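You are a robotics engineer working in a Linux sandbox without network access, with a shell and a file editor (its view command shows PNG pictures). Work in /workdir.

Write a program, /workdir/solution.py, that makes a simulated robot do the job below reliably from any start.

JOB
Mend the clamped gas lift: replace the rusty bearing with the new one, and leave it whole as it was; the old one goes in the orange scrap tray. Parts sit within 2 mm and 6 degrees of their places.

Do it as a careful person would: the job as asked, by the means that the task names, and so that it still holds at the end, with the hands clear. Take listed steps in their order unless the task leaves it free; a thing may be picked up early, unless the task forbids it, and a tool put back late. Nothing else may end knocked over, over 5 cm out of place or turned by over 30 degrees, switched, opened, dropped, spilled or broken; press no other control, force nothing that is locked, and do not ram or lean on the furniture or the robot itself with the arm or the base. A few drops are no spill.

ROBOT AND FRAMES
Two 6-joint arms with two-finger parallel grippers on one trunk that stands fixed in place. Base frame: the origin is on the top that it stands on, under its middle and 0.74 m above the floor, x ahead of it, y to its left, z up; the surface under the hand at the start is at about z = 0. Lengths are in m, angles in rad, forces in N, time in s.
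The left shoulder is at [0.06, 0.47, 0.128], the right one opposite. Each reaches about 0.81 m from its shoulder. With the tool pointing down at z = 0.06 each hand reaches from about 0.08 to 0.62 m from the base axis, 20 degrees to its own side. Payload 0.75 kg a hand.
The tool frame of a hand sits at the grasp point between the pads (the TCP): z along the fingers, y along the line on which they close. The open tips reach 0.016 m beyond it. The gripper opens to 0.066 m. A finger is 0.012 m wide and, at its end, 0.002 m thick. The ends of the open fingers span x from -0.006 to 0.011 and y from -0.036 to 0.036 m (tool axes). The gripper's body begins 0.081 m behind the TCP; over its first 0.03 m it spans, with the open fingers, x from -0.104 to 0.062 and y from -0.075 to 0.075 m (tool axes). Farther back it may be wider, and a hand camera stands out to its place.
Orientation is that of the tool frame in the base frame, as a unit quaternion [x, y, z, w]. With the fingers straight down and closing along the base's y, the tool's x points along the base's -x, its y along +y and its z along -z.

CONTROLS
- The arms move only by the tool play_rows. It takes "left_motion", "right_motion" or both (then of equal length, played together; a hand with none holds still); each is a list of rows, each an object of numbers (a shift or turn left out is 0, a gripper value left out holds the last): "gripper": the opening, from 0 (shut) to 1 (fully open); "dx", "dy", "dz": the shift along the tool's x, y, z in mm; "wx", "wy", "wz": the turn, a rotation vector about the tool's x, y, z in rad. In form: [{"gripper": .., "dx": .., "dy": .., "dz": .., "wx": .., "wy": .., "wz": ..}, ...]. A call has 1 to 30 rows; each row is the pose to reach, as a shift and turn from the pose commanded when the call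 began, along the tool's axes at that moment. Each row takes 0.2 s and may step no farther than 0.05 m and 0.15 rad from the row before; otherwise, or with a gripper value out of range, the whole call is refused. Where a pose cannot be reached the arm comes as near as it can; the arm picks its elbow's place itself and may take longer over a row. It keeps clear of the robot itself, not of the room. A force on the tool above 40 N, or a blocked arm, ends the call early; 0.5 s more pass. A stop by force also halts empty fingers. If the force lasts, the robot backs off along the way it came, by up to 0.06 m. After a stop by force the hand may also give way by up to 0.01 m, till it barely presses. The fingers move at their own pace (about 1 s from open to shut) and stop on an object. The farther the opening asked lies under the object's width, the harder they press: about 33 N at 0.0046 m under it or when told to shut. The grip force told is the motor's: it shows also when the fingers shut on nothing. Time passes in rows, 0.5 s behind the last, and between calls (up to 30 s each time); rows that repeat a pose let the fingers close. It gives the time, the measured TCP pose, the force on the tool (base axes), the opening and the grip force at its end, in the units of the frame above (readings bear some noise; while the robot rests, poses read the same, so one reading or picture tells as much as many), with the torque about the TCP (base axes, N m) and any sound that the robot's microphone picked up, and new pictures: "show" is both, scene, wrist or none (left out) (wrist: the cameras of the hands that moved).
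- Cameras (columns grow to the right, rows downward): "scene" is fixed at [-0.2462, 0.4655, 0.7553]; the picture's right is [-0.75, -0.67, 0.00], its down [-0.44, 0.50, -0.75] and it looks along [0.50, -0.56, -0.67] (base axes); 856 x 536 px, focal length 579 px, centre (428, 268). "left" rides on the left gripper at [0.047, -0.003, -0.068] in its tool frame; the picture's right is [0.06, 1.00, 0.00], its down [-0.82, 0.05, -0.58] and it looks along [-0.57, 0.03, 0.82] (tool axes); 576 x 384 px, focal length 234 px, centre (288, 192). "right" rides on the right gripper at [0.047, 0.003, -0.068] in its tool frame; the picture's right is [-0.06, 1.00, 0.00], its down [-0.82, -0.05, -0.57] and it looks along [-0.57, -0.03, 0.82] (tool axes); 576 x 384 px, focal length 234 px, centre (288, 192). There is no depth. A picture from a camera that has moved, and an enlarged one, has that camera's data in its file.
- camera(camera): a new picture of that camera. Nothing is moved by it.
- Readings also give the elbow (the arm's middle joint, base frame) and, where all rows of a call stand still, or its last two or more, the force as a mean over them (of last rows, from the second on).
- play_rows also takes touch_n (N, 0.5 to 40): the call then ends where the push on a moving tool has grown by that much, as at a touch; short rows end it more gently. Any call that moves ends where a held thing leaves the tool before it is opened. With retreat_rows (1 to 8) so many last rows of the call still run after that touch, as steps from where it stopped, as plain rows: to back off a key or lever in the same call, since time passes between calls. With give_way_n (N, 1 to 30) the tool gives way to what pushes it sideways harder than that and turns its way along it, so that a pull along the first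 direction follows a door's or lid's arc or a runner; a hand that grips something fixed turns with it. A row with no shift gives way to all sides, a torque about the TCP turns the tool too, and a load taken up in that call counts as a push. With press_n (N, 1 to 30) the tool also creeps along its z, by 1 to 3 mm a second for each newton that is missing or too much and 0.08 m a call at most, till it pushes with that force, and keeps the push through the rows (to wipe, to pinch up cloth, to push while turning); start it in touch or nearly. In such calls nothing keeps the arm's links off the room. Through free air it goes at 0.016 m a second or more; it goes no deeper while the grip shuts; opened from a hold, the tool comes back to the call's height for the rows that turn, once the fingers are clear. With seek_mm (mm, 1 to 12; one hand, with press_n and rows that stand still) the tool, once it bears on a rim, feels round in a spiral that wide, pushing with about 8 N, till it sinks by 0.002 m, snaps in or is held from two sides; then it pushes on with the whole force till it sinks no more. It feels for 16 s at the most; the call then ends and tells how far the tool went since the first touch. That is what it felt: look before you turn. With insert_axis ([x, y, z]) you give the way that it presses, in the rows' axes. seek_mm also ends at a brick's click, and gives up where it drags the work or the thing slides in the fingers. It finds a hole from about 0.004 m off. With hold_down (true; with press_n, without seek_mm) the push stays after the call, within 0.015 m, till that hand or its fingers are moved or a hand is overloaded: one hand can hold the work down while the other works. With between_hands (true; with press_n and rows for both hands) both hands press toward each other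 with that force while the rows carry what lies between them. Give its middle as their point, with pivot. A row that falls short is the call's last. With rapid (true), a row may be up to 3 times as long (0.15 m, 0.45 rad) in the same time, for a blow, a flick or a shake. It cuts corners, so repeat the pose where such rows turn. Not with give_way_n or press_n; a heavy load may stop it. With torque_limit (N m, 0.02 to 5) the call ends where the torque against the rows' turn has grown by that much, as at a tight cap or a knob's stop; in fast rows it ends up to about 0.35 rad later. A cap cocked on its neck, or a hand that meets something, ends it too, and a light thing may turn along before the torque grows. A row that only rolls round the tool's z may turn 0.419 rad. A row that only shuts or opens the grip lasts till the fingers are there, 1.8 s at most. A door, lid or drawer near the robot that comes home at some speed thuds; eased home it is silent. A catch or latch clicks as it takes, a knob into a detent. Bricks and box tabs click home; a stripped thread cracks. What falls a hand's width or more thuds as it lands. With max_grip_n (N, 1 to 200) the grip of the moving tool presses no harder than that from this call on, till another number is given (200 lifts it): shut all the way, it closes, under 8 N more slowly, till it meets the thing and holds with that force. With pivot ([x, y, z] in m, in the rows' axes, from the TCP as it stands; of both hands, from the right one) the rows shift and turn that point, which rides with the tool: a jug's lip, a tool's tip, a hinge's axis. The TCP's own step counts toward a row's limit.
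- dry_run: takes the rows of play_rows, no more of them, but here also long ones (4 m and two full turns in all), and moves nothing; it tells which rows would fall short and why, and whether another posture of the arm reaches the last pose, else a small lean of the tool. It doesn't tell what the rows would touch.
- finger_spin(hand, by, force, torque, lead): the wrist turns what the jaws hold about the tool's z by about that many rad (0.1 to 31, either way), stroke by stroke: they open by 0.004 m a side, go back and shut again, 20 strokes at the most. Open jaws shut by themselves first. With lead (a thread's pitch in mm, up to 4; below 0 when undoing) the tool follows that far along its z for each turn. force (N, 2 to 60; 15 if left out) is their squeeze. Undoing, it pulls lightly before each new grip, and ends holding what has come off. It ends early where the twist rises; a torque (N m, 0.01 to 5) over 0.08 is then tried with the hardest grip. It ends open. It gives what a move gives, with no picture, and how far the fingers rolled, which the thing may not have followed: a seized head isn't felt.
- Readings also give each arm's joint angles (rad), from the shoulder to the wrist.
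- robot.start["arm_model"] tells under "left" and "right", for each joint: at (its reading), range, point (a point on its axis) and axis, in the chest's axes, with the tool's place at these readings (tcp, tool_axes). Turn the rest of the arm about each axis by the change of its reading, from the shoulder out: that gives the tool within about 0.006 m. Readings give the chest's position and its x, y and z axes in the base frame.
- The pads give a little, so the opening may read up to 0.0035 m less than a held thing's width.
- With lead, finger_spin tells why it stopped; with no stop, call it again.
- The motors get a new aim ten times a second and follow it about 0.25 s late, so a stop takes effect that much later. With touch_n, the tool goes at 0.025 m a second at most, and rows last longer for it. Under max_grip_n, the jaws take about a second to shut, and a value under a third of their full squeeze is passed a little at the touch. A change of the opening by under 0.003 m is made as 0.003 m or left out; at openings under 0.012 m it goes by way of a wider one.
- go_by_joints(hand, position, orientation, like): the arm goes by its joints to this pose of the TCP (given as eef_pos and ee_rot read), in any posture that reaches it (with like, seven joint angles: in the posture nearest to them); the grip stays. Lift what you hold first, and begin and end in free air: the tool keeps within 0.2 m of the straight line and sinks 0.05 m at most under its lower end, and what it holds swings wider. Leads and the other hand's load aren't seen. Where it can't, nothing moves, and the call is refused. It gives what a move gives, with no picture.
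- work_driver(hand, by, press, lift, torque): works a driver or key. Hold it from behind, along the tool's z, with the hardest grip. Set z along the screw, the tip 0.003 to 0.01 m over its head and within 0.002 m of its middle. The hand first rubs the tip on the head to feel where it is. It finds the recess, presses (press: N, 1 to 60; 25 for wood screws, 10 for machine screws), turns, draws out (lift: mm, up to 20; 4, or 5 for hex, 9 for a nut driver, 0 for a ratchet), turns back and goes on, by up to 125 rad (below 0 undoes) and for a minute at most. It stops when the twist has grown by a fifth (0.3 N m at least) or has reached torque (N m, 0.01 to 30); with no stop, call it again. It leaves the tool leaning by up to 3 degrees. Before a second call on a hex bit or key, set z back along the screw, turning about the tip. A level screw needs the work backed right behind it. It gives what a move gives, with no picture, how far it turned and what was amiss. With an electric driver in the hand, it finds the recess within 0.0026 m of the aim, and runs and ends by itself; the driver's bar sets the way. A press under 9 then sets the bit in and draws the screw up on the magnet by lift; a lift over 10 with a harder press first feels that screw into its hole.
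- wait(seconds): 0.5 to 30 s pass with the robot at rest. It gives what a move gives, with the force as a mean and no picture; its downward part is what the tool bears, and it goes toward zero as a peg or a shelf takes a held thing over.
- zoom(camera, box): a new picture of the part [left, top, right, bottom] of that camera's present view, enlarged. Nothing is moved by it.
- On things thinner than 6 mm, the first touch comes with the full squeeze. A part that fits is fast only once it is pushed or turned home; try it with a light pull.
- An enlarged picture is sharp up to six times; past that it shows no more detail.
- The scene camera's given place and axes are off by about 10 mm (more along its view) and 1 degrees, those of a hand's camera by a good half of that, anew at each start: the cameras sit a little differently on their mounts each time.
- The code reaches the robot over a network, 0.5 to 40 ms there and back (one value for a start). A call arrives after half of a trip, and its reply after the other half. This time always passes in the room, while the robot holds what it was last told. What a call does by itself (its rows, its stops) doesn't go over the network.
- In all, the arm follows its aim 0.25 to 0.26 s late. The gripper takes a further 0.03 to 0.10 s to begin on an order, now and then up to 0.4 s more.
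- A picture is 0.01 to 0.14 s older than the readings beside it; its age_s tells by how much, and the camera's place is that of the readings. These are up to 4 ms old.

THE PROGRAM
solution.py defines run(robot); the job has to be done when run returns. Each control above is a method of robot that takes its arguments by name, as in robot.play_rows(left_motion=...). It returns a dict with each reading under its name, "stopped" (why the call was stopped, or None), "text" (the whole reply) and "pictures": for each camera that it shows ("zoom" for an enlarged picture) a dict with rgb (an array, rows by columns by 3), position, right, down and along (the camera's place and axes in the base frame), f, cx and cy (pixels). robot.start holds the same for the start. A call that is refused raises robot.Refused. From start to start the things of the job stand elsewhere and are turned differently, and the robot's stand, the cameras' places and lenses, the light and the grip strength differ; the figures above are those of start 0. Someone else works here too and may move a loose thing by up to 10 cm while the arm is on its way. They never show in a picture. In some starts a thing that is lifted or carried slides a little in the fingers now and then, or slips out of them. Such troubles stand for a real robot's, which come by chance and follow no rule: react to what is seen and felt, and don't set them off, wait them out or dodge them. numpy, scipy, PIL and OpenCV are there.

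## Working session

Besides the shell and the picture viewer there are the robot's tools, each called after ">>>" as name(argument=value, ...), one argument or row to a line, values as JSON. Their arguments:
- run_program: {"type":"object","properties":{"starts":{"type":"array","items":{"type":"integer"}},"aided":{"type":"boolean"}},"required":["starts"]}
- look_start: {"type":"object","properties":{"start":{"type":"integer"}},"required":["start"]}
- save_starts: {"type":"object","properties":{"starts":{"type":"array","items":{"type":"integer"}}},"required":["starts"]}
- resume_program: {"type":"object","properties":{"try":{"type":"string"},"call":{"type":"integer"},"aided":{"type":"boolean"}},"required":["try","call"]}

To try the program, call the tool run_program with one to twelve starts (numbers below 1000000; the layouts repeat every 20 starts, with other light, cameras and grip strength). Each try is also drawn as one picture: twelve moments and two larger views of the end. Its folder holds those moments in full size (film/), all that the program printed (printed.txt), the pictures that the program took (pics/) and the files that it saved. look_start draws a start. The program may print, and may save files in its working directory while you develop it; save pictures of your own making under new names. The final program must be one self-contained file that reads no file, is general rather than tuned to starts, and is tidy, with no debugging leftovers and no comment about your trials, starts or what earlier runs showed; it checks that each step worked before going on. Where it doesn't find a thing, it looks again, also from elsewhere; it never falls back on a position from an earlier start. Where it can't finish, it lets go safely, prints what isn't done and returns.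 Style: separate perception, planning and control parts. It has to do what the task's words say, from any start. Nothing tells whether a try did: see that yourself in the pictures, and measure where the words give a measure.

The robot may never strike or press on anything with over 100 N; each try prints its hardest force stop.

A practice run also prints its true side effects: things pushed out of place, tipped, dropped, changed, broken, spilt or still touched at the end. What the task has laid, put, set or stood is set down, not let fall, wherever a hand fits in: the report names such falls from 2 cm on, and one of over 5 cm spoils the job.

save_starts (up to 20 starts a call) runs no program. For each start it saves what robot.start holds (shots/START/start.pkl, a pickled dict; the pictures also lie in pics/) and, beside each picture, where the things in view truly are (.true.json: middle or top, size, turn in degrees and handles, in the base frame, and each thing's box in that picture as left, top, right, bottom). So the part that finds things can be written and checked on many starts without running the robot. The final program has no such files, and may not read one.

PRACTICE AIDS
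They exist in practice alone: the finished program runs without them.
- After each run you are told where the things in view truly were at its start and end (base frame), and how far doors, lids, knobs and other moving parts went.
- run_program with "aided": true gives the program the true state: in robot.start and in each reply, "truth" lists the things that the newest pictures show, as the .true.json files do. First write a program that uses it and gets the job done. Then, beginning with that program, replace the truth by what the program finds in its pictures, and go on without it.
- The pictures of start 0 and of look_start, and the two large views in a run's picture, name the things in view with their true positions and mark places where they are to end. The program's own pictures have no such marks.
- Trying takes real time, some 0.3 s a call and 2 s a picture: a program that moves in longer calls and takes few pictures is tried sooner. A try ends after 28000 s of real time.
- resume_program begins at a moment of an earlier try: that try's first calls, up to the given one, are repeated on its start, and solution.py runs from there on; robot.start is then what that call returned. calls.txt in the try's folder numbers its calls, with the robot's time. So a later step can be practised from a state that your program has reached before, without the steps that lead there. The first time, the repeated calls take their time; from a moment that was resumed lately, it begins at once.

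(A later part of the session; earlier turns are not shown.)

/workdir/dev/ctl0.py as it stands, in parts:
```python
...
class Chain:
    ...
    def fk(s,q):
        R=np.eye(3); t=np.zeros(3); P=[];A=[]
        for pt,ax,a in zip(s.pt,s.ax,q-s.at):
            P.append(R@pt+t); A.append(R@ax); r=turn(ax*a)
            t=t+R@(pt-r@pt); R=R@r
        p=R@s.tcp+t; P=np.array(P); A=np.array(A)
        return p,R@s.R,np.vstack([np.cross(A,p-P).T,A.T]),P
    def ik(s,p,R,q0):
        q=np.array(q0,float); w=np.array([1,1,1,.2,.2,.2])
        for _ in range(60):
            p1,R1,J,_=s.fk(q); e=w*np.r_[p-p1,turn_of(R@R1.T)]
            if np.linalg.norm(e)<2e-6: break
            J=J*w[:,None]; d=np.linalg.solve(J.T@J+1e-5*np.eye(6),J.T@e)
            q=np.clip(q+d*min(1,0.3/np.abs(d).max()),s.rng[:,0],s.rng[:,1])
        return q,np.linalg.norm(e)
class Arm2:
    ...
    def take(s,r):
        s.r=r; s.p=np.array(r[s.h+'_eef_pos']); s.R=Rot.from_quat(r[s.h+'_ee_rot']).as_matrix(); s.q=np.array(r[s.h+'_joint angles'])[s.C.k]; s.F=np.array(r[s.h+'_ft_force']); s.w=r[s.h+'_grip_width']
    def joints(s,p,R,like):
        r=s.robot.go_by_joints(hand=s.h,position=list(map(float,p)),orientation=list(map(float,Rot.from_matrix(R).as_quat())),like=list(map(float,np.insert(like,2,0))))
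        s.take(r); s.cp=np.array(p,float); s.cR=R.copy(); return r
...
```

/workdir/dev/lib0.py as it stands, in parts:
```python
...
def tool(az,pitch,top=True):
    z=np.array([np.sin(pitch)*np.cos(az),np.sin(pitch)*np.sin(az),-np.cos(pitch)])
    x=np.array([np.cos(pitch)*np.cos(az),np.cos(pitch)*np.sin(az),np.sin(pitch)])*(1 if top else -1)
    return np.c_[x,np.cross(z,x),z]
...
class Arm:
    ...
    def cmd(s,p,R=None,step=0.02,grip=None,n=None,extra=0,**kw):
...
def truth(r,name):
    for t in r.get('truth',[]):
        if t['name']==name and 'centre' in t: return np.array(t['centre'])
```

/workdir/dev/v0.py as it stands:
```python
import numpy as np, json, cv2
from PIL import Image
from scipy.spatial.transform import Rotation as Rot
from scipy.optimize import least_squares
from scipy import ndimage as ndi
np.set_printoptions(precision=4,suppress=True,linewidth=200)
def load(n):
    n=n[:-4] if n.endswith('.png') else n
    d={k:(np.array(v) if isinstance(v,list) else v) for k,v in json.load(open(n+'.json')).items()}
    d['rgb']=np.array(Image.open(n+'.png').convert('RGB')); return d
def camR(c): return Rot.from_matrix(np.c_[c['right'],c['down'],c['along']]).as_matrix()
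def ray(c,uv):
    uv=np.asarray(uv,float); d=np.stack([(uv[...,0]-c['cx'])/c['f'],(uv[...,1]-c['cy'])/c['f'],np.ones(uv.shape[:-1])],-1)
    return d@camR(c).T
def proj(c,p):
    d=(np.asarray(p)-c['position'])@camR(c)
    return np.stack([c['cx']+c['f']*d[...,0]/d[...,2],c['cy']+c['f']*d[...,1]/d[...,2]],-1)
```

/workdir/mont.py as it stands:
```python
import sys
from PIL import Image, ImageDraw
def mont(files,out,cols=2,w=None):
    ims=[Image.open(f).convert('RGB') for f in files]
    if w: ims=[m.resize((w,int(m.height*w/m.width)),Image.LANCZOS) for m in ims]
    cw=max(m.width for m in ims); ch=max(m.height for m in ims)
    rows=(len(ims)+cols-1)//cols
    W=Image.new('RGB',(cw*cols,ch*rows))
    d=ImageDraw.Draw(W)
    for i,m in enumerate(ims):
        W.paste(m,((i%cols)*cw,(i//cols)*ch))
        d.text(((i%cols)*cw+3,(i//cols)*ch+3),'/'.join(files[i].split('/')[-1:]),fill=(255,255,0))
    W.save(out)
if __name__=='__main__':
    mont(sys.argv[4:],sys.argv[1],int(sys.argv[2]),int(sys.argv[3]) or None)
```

>>> run_program(
  starts=[0,2,3,4],
  aided=true,
)

```text
start 0: the program ran to its end; ended at 22 s after 26 calls; force stops 0; side effects: none; picture: runs/008_start0/film.png
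truly, at the start (base frame, m): new bearing middle [0.23, -0.131, 0.01], turned -106.0 degrees; outer tube middle [0.25, 0.05, 0.133], turned -90.0 degrees; brass washer middle [0.25, 0.05, 0.196], turned -90.0 degrees; retaining cap middle [0.25, 0.05, 0.207], turned -90.0 degrees; orange scrap tray top [0.119, 0.151, 0.004], turned -100.0 degrees; leaflet middle [0.475, -0.024, 0.133], turned -74.0 degrees; orange scrap tray middle [0.119, 0.151, 0.014], turned -100.0 degrees
truly, at the end (base frame, m): new bearing middle [0.23, -0.131, 0.01], turned -106.0 degrees; outer tube middle [0.25, 0.05, 0.133], turned -90.0 degrees; brass washer middle [0.25, 0.05, 0.196], turned -90.0 degrees; retaining cap middle [0.25, 0.05, 0.207], turned -90.0 degrees; orange scrap tray top [0.119, 0.151, 0.004], turned -100.0 degrees; orange scrap tray middle [0.119, 0.151, 0.014], turned -100.0 degrees
right 1 0.0659 3.5
right 0.75 0.05 4.8
right 0.55 0.0359 6.1
right 0.42 0.0281 7.5
right 0.28 0.0181 8.8
right 0.55 0.0359 10.1
left 1 0.0659 15.5
left 0.75 0.05 16.8
left 0.55 0.0359 18.1
left 0.42 0.0281 19.4
left 0.28 0.0181 20.7
left 0.55 0.0359 22.0
t: 22.0
left_eef_pos: [0.3293, 0.4705, 0.1958]
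left_ee_rot: [0.954, -0.164, 0.248, 0.046]
left_ft_force: [3.0, -0.2, -0.4]
left_mean force: [2.6, 0.68, -0.33]
left_torque: [-0.07, -0.17, 0.07]
left_grip_width: 0.0359
left_grip_force: 0.0
left_joint angles: [-0.19, -0.585, 0.0, 2.293, -2.838, -1.009, -0.641]
left_elbow: [-0.0541, 0.448, 0.4109]
right_eef_pos: [0.3287, -0.4702, 0.1956]
right_ee_rot: [0.954, 0.166, 0.247, -0.047]
right_ft_force: [0.7, -0.1, 0.0]
right_mean force: [1.37, -0.9, 0.15]
right_torque: [0.02, -0.05, -0.02]
right_grip_width: 0.0359
right_grip_force: 0.0
right_joint angles: [-0.192, -0.586, 0.0, 2.293, 0.305, 1.012, 2.499]
right_elbow: [-0.0541, -0.448, 0.411]
left joints allow a turn about the tool's z of: [2.269, -3.665]
chest position: [-0.0002, 0.0, 0.1283]
chest axes: [[1.0, 0.0, 0.0], [0.0, 1.0, 0.0], [0.0, 0.0, 1.0]]

start 2: the program ran to its end; ended at 22 s after 26 calls; force stops 0; side effects: none; picture: runs/008_start2/film.png
truly, at the start (base frame, m): new bearing middle [0.205, -0.21, 0.022], turned -90.0 degrees; outer tube middle [0.25, -0.05, 0.133], turned -90.0 degrees; brass washer middle [0.25, -0.05, 0.196], turned -90.0 degrees; retaining cap middle [0.25, -0.05, 0.207], turned -90.0 degrees; orange scrap tray top [0.203, 0.181, 0.004], turned -62.0 degrees; orange scrap tray middle [0.203, 0.181, 0.014], turned -62.0 degrees
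truly, at the end (base frame, m): new bearing middle [0.205, -0.21, 0.022], turned -90.0 degrees; outer tube middle [0.25, -0.05, 0.133], turned -90.0 degrees; brass washer middle [0.25, -0.05, 0.196], turned -90.0 degrees; retaining cap middle [0.25, -0.05, 0.207], turned -90.0 degrees; orange scrap tray top [0.203, 0.181, 0.004], turned -62.0 degrees; orange scrap tray middle [0.203, 0.181, 0.014], turned -62.0 degrees
right 1 0.066 3.5
right 0.75 0.0499 4.8
right 0.55 0.036 6.1
right 0.42 0.0279 7.4
right 0.28 0.018 8.7
right 0.55 0.036 10.0
left 1 0.066 15.4
left 0.75 0.0499 16.8
left 0.55 0.036 18.1
left 0.42 0.0279 19.4
left 0.28 0.018 20.7
left 0.55 0.036 22.2
t: 22.2
left_eef_pos: [0.3288, 0.4705, 0.1973]
left_ee_rot: [0.952, -0.169, 0.251, 0.047]
left_ft_force: [1.4, 0.3, 1.4]
left_mean force: [0.84, -0.25, 1.76]
left_torque: [-0.02, 0.14, -0.03]
left_grip_width: 0.036
left_grip_force: 0.1
left_joint angles: [-0.195, -0.59, 0.0, 2.293, -2.829, -1.012, -0.656]
left_elbow: [-0.055, 0.4469, 0.41]
right_eef_pos: [0.3283, -0.4705, 0.1955]
right_ee_rot: [0.953, 0.168, 0.248, -0.046]
right_ft_force: [1.1, 0.3, 0.9]
right_mean force: [2.6, -0.56, 0.38]
right_torque: [0.04, 0.08, 0.03]
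right_grip_width: 0.036
right_grip_force: 0.1
right_joint angles: [-0.192, -0.588, 0.0, 2.295, 0.307, 1.011, 2.491]
right_elbow: [-0.0551, -0.4478, 0.411]
left joints allow a turn about the tool's z of: [2.269, -3.665]
chest position: [0.0001, 0.0, 0.1279]
chest axes: [[1.0, 0.0, 0.0], [0.0, 1.0, 0.0], [0.0, 0.0, 1.0]]

start 3: the program ran to its end; ended at 22 s after 26 calls; force stops 0; side effects: none; picture: runs/008_start3/film.png
truly, at the start (base frame, m): new bearing middle [0.287, -0.206, 0.015], turned -99.0 degrees; outer tube middle [0.3, 0.0, 0.133], turned -90.0 degrees; brass washer middle [0.3, 0.0, 0.196], turned -90.0 degrees; retaining cap middle [0.3, 0.0, 0.207], turned -90.0 degrees; orange scrap tray top [0.316, 0.17, 0.004], turned -65.0 degrees; orange scrap tray middle [0.316, 0.17, 0.014], turned -65.0 degrees
truly, at the end (base frame, m): new bearing middle [0.287, -0.206, 0.015], turned -99.0 degrees; outer tube middle [0.3, 0.0, 0.133], turned -90.0 degrees; brass washer middle [0.3, 0.0, 0.196], turned -90.0 degrees; retaining cap middle [0.3, 0.0, 0.207], turned -90.0 degrees; orange scrap tray top [0.316, 0.17, 0.004], turned -65.0 degrees; orange scrap tray middle [0.316, 0.17, 0.014], turned -65.0 degrees
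right 1 0.0661 3.5
right 0.75 0.05 4.8
right 0.55 0.036 6.0
right 0.42 0.028 7.3
right 0.28 0.0178 8.6
right 0.55 0.036 9.9
left 1 0.0661 15.2
left 0.75 0.05 16.6
left 0.55 0.036 17.9
left 0.42 0.028 19.2
left 0.28 0.0178 20.4
left 0.55 0.036 21.7
t: 21.7
left_eef_pos: [0.3286, 0.4698, 0.1969]
left_ee_rot: [0.953, -0.167, 0.25, 0.046]
left_ft_force: [1.0, 0.3, 1.9]
left_mean force: [0.77, 0.36, 2.19]
left_torque: [-0.04, 0.17, -0.06]
left_grip_width: 0.036
left_grip_force: 0.0
left_joint angles: [-0.192, -0.59, 0.0, 2.293, -2.833, -1.011, -0.648]
left_elbow: [-0.0552, 0.4481, 0.4101]
right_eef_pos: [0.3285, -0.4708, 0.1954]
right_ee_rot: [0.953, 0.169, 0.246, -0.046]
right_ft_force: [0.9, -1.1, -0.4]
right_mean force: [1.35, -0.56, -0.45]
right_torque: [0.0, -0.08, 0.0]
right_grip_width: 0.036
right_grip_force: 0.0
right_joint angles: [-0.195, -0.585, 0.0, 2.293, 0.307, 1.014, 2.487]
right_elbow: [-0.054, -0.4481, 0.4111]
left joints allow a turn about the tool's z of: [2.269, -3.665]
chest position: [-0.0001, 0.0001, 0.1279]
chest axes: [[1.0, 0.0, 0.0], [0.0, 1.0, 0.0], [0.0, 0.0, 1.0]]

start 4: the program ran to its end; ended at 22 s after 26 calls; force stops 0; side effects: none; picture: runs/008_start4/film.png
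truly, at the start (base frame, m): new bearing middle [0.255, -0.21, 0.022], turned -90.0 degrees; outer tube middle [0.3, -0.05, 0.133], turned -90.0 degrees; brass washer middle [0.3, -0.05, 0.196], turned -90.0 degrees; retaining cap middle [0.3, -0.05, 0.207], turned -90.0 degrees; orange scrap tray top [0.184, 0.046, 0.004], turned -64.0 degrees
truly, at the end (base frame, m): new bearing middle [0.255, -0.21, 0.022], turned -90.0 degrees; outer tube middle [0.3, -0.05, 0.133], turned -90.0 degrees; brass washer middle [0.3, -0.05, 0.196], turned -90.0 degrees; retaining cap middle [0.3, -0.05, 0.207], turned -90.0 degrees; orange scrap tray top [0.184, 0.046, 0.004], turned -64.0 degrees
right 1 0.0661 3.0
right 0.75 0.0499 4.2
right 0.55 0.036 5.5
right 0.42 0.0281 6.7
right 0.28 0.018 8.0
right 0.55 0.036 9.4
left 1 0.0661 14.9
left 0.75 0.0499 16.1
left 0.55 0.036 17.4
left 0.42 0.0281 18.7
left 0.28 0.018 19.9
left 0.55 0.036 21.6
t: 21.6
left_eef_pos: [0.3287, 0.4697, 0.196]
left_ee_rot: [0.952, -0.17, 0.249, 0.047]
left_ft_force: [0.4, 0.4, 1.3]
left_mean force: [0.66, -0.27, 0.27]
left_torque: [0.09, -0.04, 0.01]
left_grip_width: 0.036
left_grip_force: 0.0
left_joint angles: [-0.19, -0.588, 0.0, 2.293, -2.834, -1.011, -0.651]
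left_elbow: [-0.055, 0.448, 0.4111]
right_eef_pos: [0.3285, -0.4705, 0.1957]
right_ee_rot: [0.954, 0.166, 0.246, -0.046]
right_ft_force: [2.2, -0.3, -1.2]
right_mean force: [1.58, -0.6, -0.8]
right_torque: [0.03, -0.12, -0.04]
right_grip_width: 0.036
right_grip_force: 0.0
right_joint angles: [-0.19, -0.586, 0.0, 2.292, 0.304, 1.012, 2.499]
right_elbow: [-0.054, -0.448, 0.4109]
left joints allow a turn about the tool's z of: [2.269, -3.665]
chest position: [-0.0, -0.0, 0.1282]
chest axes: [[1.0, 0.0, 0.0], [0.0, 1.0, 0.0], [0.0, 0.0, 1.0]]
```

```bash
cd /workdir; python3 mont.py /tmp/m1.png 5 380 runs/008_start{0,2,3,4}/right{0,1,2,3,4}.png runs/008_start{0,4}/left{0,1,2,3,4}.png
```

```text
(no output)
```

View /tmp/m1.png

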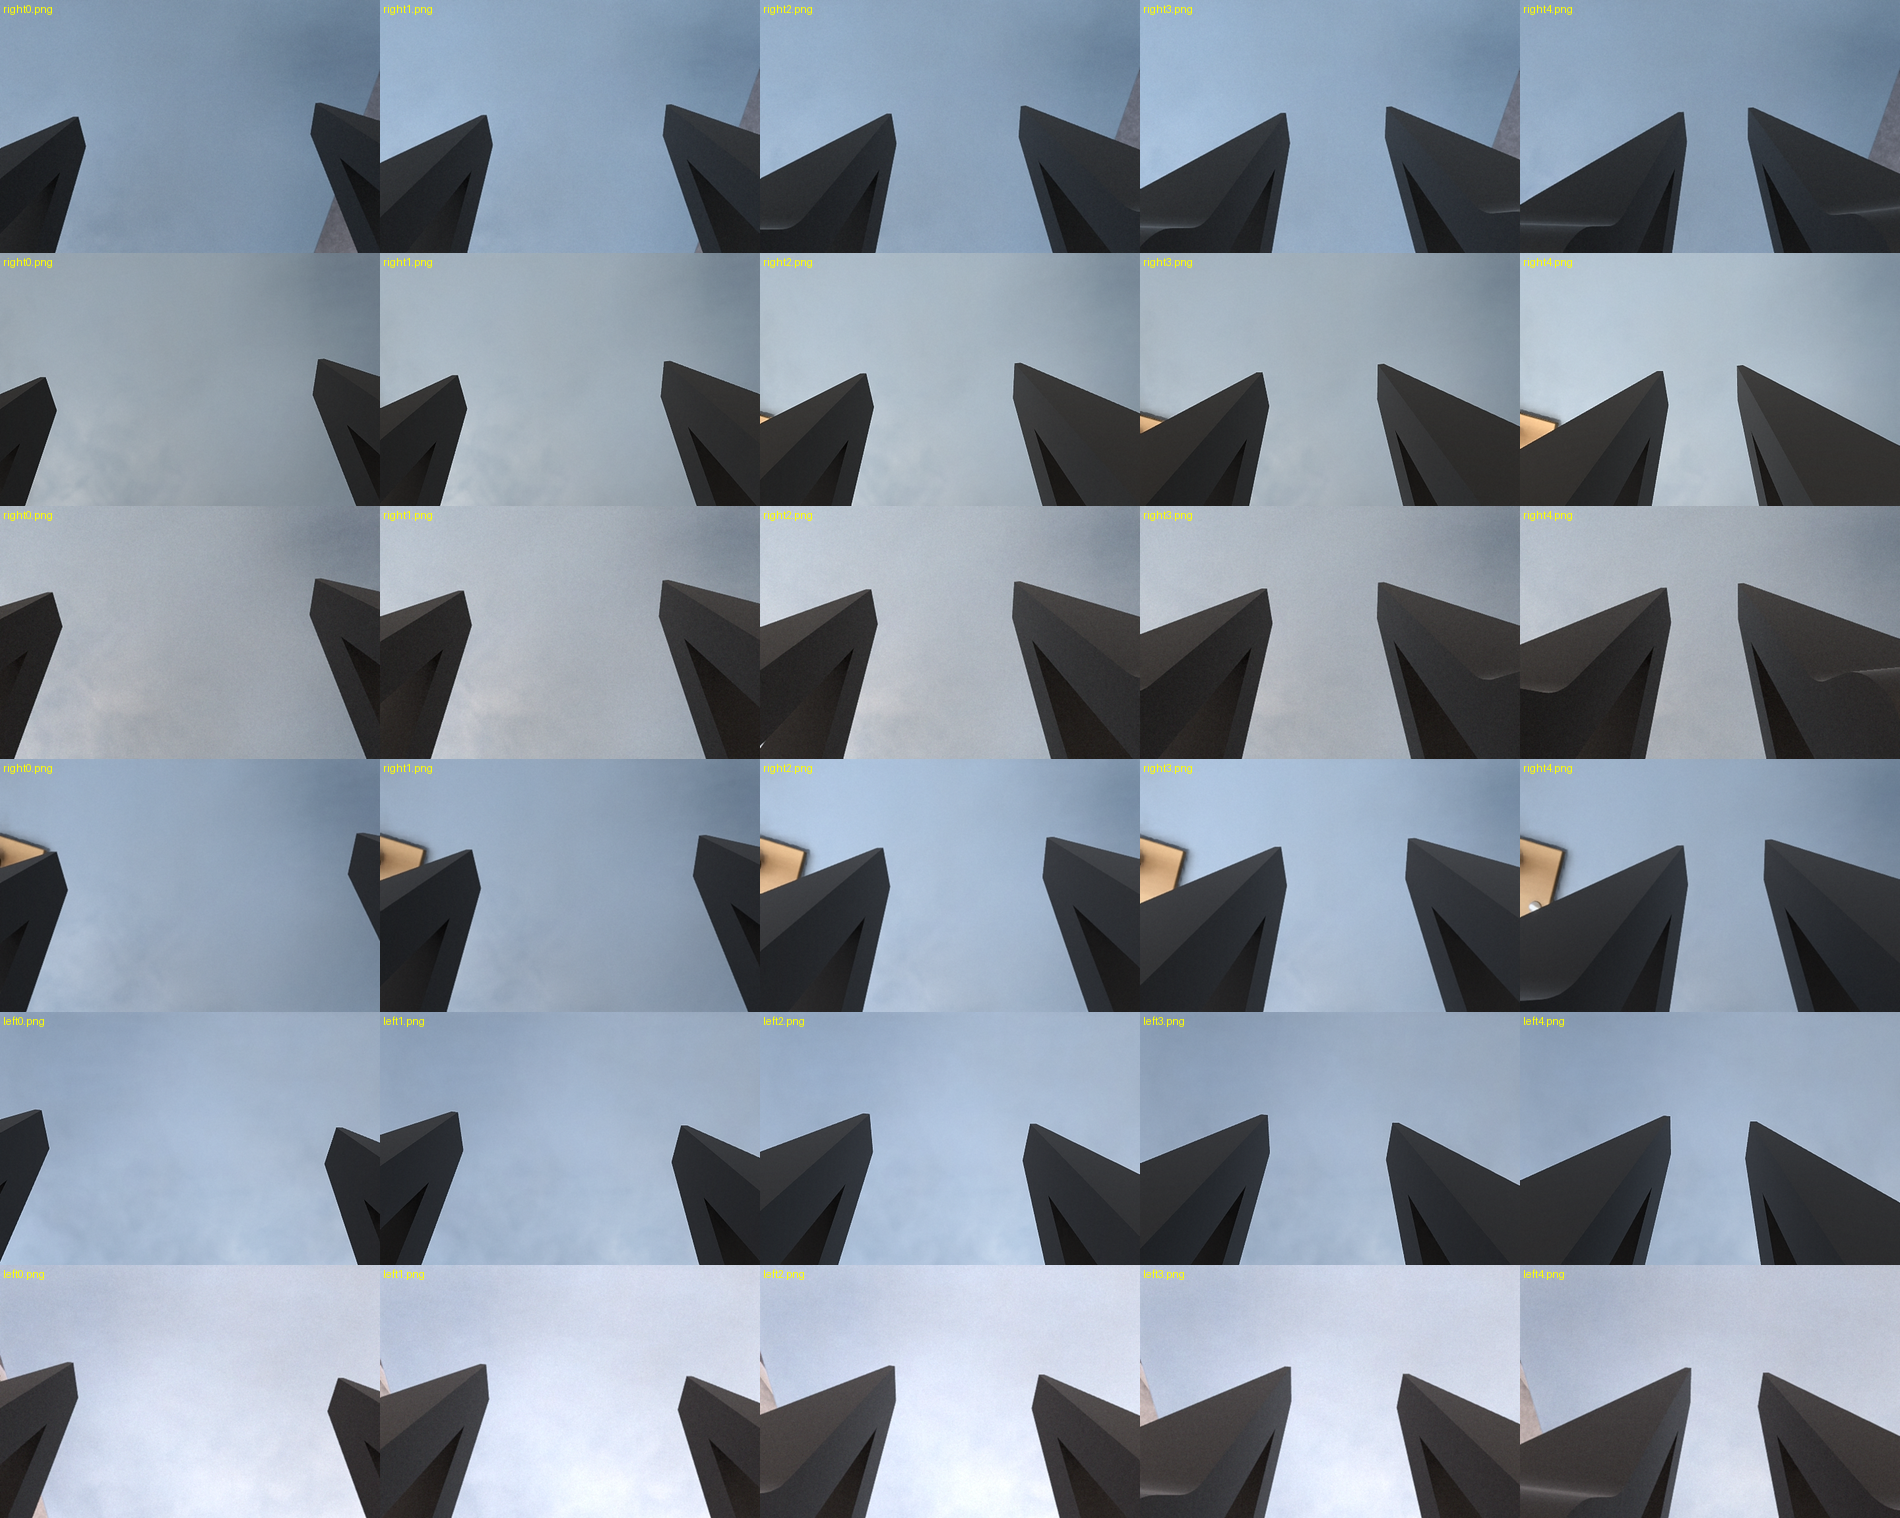

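```bash
cd /workdir/dev; cat > a7.py <<'E'
from v0 import *
def edge(img,uv,n,reach,sg=1):
    s=np.arange(-reach,reach+.01,.25)
    X=uv[:,None,0]+n[:,None,0]*s-.5; Y=uv[:,None,1]+n[:,None,1]*s-.5
    v=cv2.remap(img,X.astype('f4'),Y.astype('f4'),cv2.INTER_LINEAR,borderMode=cv2.BORDER_REPLICATE)
    g=sg*ndi.gaussian_filter1d(v,4,axis=1,order=1,mode='nearest')
    k=g[:,1:-1].argmax(1)+1; i=np.arange(len(k)); a,b,c=g[i,k-1],g[i,k],g[i,k+1]
    return uv+n*(s[k]+.25*np.clip((a-c)/(2*(a-2*b+c)-1e-9),-1,1))[:,None]
def line(P):
    vx,vy,x,y=cv2.fitLine(P.astype('f4'),cv2.DIST_HUBER,0,.01,.01).ravel(); return np.array([vy,-vx,vx*y-vy*x])
def meet(a,b): c=np.cross(a,b); return c[:2]/c[2]
for st in (0,2,3,4):
 for h in('right','left'):
  out=[]
  for i in range(5):
    c=load(f'/workdir/runs/008_start{st}/{h}{i}'); r=json.load(open(f'/workdir/runs/008_start{st}/{h}{i}_r.json'))
    g=c['rgb'].astype('f4').mean(2); m=ndi.binary_opening(cv2.GaussianBlur(g,(0,0),1)<.5*(np.median(g[:60])+np.percentile(g,3))-10,iterations=1)
    lab,n=ndi.label(m); Rt=Rot.from_quat(r[h+'_ee_rot']).as_matrix(); w=r[h+'_grip_width']
    ids=sorted(np.argsort(np.bincount(lab.ravel())[1:])[-2:]+1,key=lambda k:np.nonzero(lab==k)[1].mean())
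    C=[]
    for k,s in zip(ids,(1,-1)):
        yy,xx=np.nonzero(lab==k); y0=yy.min(); ins=lambda y:(xx[yy==y]*s).max()*s+.5
        def fit(ys):
            P=np.array([[ins(y),y+.5] for y in ys]); return line(edge(g,P,np.tile([s,0.],(len(P),1)),4,s*s))
        a=fit(range(y0+8,y0+36)); b=fit(range(y0+75,y0+140))
        low=meet(a,b)
        xs=int(ins(y0+3))-s*np.array([3,4,5]); t=edge(g,np.c_[xs+.5,[y0]*3],np.tile([0,-1.],(3,1)),4)[:,1].mean()
        top=meet(a,[0,1,-t]); far=meet(b,[0,1,-(low[1]+100)])
        C.append((low,top,far))
    res=[]
    for j in range(2):
        d=[Rt.T@ray(c,C[k][j]) for k in(0,1)]
        A=np.c_[d[0],-d[1]]; sol,e,_,_=np.linalg.lstsq(A,np.array([0,-w,0]),rcond=None)
        res.append((sol[0]*d[0]+sol[1]*d[1])/2+Rt.T@(c['position']-r[h+'_eef_pos']))
    print(st,h,w,'low',(res[0]*1000).round(2),'top',(res[1]*1000).round(2),'d',((res[1]-res[0])*1000).round(2),'e',(np.sqrt(e)*1000).round(2))
E
python3 a7.py
```

```text
0 right 0.0659 low [-10.63   1.86  23.72] top [-0.59  1.91 23.61] d [10.04  0.05 -0.11] e [0.38]
0 right 0.05 low [-10.87   1.86  24.16] top [-0.73  1.92 24.11] d [10.13  0.06 -0.05] e [0.26]
0 right 0.0359 low [-10.97   1.88  24.33] top [-0.8   1.92 24.18] d [10.18  0.03 -0.15] e [0.28]
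0 right 0.0281 low [-11.36   1.89  25.02] top [-1.14  1.95 24.95] d [10.22  0.06 -0.07] e [0.26]
0 right 0.0181 low [-11.68   1.86  25.63] top [-1.47  1.93 25.48] d [10.21  0.06 -0.15] e [0.3]
0 left 0.0659 low [-0.23  0.22  5.97] top [9.85 0.13 5.72] d [10.08 -0.09 -0.25] e [0.32]
0 left 0.05 low [-0.58  0.02  6.47] top [ 9.55 -0.07  6.25] d [10.13 -0.09 -0.22] e [0.36]
0 left 0.0359 low [-0.61 -0.11  6.49] top [ 9.55 -0.18  6.2 ] d [10.16 -0.07 -0.3 ] e [0.34]
0 left 0.0281 low [-0.99 -0.05  7.15] top [ 9.26 -0.15  6.73] d [10.25 -0.1  -0.41] e [0.27]
0 left 0.0181 low [-1.35 -0.02  7.6 ] top [ 9.06 -0.13  7.09] d [10.42 -0.11 -0.52] e [0.26]
2 right 0.066 low [-5.6  -1.74 11.5 ] top [ 4.5  -1.77 11.4 ] d [10.1  -0.03 -0.11] e [0.79]
2 right 0.0499 low [-5.64 -1.61 11.56] top [ 4.49 -1.66 11.29] d [10.13 -0.05 -0.28] e [0.74]
2 right 0.036 low [-5.68 -1.5  11.78] top [ 4.5  -1.54 11.48] d [10.19 -0.04 -0.3 ] e [0.62]
2 right 0.0279 low [-5.75 -1.39 11.44] top [ 4.47 -1.49 11.34] d [10.22 -0.1  -0.09] e [0.54]
2 right 0.018 low [-6.1  -1.95 12.78] top [ 4.34 -1.93 11.94] d [10.43  0.02 -0.84] e [0.43]
2 left 0.066 low [-18.1   -2.85  24.92] top [-8.09 -2.98 24.94] d [10.02 -0.13  0.02] e [0.61]
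2 left 0.0499 low [-17.91  -2.93  24.83] top [-7.9  -3.07 24.78] d [10.01 -0.14 -0.05] e [0.38]
2 left 0.036 low [-18.29  -3.11  25.03] top [-8.17 -3.26 24.9 ] d [10.13 -0.15 -0.14] e [0.21]
2 left 0.0279 low [-18.34  -2.7   24.72] top [-8.22 -2.81 24.65] d [10.12 -0.11 -0.07] e [0.11]
2 left 0.018 low [-18.56  -2.49  25.91] top [-8.18 -2.65 25.27] d [10.38 -0.16 -0.63] e [0.]
3 right 0.0661 low [ 0.1  -1.39 19.96] top [10.14 -1.28 19.85] d [10.04  0.11 -0.11] e [0.23]
3 right 0.05 low [ 0.06 -1.42 19.74] top [10.15 -1.28 19.51] d [10.09  0.15 -0.23] e [0.21]
3 right 0.036 low [-0.11 -1.39 19.76] top [10.04 -1.26 19.55] d [10.15  0.13 -0.21] e [0.08]
3 right 0.028 low [-0.04 -1.33 20.1 ] top [10.11 -1.24 19.92] d [10.15  0.09 -0.18] e [0.04]
3 right 0.0178 low [ 0.27 -1.38 19.77] top [10.39 -1.26 19.21] d [10.12  0.12 -0.56] e [0.15]
3 left 0.0661 low [-2.12  2.54 15.09] top [ 7.96  2.57 14.97] d [10.08  0.03 -0.12] e [0.52]
3 left 0.05 low [-2.27  2.38 14.81] top [ 7.86  2.38 14.61] d [10.13  0.   -0.2 ] e [0.4]
3 left 0.036 low [-2.09  2.64 14.98] top [ 8.09  2.65 14.76] d [10.18  0.01 -0.23] e [0.34]
3 left 0.028 low [-2.44  2.5  15.21] top [ 7.75  2.5  14.85] d [10.19 -0.   -0.37] e [0.37]
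3 left 0.0178 low [-1.77  2.67 14.71] top [ 8.45  2.61 13.87] d [10.21 -0.06 -0.84] e [0.3]
4 right 0.0661 low [ 5.27  5.64 13.  ] top [19.95 -0.28 -0.65] d [ 14.69  -5.93 -13.65] e [3.37]
4 right 0.0499 low [ 5.69  5.63 12.76] top [ 26.19  -4.32 -16.18] d [ 20.5   -9.94 -28.95] e [2.85]
4 right 0.036 low [ 6.11  5.2  12.09] top [ 31.57  -5.63 -29.79] d [ 25.47 -10.83 -41.88] e [1.92]
4 right 0.0281 low [3.51 4.04 9.17] top [13.69  4.    9.09] d [10.17 -0.04 -0.08] e [0.4]
4 right 0.018 low [3.31 4.36 9.37] top [13.6   4.38  8.85] d [10.29  0.01 -0.53] e [0.32]
4 left 0.0661 low [-3.64  4.19 14.63] top [ 6.42  4.11 14.64] d [10.06 -0.07  0.02] e [0.25]
4 left 0.0499 low [-3.4   4.67 14.84] top [ 6.65  4.57 14.73] d [10.06 -0.1  -0.11] e [0.2]
4 left 0.036 low [-3.72  4.61 15.27] top [ 6.41  4.5  15.1 ] d [10.12 -0.1  -0.17] e [0.16]
4 left 0.0281 low [-3.81  4.78 15.31] top [ 6.41  4.66 14.98] d [10.22 -0.11 -0.33] e [0.27]
4 left 0.018 low [-3.87  4.65 14.98] top [ 6.36  4.6  15.07] d [10.22 -0.05  0.08] e [0.18]
```

```bash
cd /workdir; cat > dev/e7.py <<'E'
def run(robot):
    L=truth(robot.start,'retaining cap')
    A=Arm(robot,'right'); C=Chain(robot.start['arm_model']['right'],np.array(robot.start['chest position']))
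    az=np.arctan2(L[1]+.47,L[0]-.06); R=tool(az+np.radians(20),np.radians(30)); p=L+[0,0,.06]
    q,_=C.ik(p,R,[az,.2,1.2,.2,1.1,2.6]); A.joints(p,R,np.insert(q,2,0))
    log=[]
    def rec(tag):
        c=robot.camera(camera='right')['pictures']['right']
        log.append((tag,A.cp.copy(),A.cR.copy(),{k:v for k,v in A.r.items() if k!='pictures'},{k:v for k,v in c.items() if k!='rgb'}))
    rad=np.array([np.cos(az),np.sin(az),0]); tan=np.array([-np.sin(az),np.cos(az),0])
    A.take(robot.wait(seconds=20)); rec('w')
    for name,d in (('tan',tan),('rad',rad),('z',np.array([0,0,1.]))):
        for sg in (1,-1):
            for i in range(8):
                A.cmd(A.cp+sg*0.00025*d); A.take(robot.wait(seconds=14)); rec(name)
    for j in range(6):
        for sg in (1,-1):
            dq=np.zeros(6); dq[j]=sg*.004
            pp,RR,_,_=C.fk(q+dq); A.cmd(pp,RR); rec(f'j{j}')
            for t in (.5,1,2,4,8): A.take(robot.wait(seconds=t)); rec(f'j{j}')
    pickle.dump((log,robot.start['arm_model'],{k:v for k,v in robot.start.items() if k!='pictures'},{k:v for k,v in robot.start['pictures']['right'].items() if k!='rgb'}),open('log.pkl','wb'))
E
cat dev/lib0.py dev/ctl0.py dev/e7.py > solution.py
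```

```text
(no output)
```

>>> run_program(
  starts=[2],
  aided=true,
)

```text
start 2: the program ran to its end; ended at 989 s after 291 calls; force stops 0; side effects: none; picture: runs/009_start2/film.png
truly, at the start (base frame, m): new bearing middle [0.205, -0.21, 0.022], turned -90.0 degrees; outer tube middle [0.25, -0.05, 0.133], turned -90.0 degrees; brass washer middle [0.25, -0.05, 0.196], turned -90.0 degrees; retaining cap middle [0.25, -0.05, 0.207], turned -90.0 degrees; orange scrap tray top [0.203, 0.181, 0.004], turned -62.0 degrees; orange scrap tray middle [0.203, 0.181, 0.014], turned -62.0 degrees
truly, at the end (base frame, m): new bearing middle [0.205, -0.21, 0.022], turned -90.0 degrees; outer tube middle [0.25, -0.05, 0.133], turned -90.0 degrees; brass washer middle [0.25, -0.05, 0.196], turned -90.0 degrees; retaining cap middle [0.25, -0.05, 0.207], turned -90.0 degrees; orange scrap tray top [0.203, 0.181, 0.004], turned -62.0 degrees; leaflet middle [0.477, -0.002, 0.133], turned -98.0 degrees; orange scrap tray middle [0.203, 0.181, 0.014], turned -62.0 degrees
```

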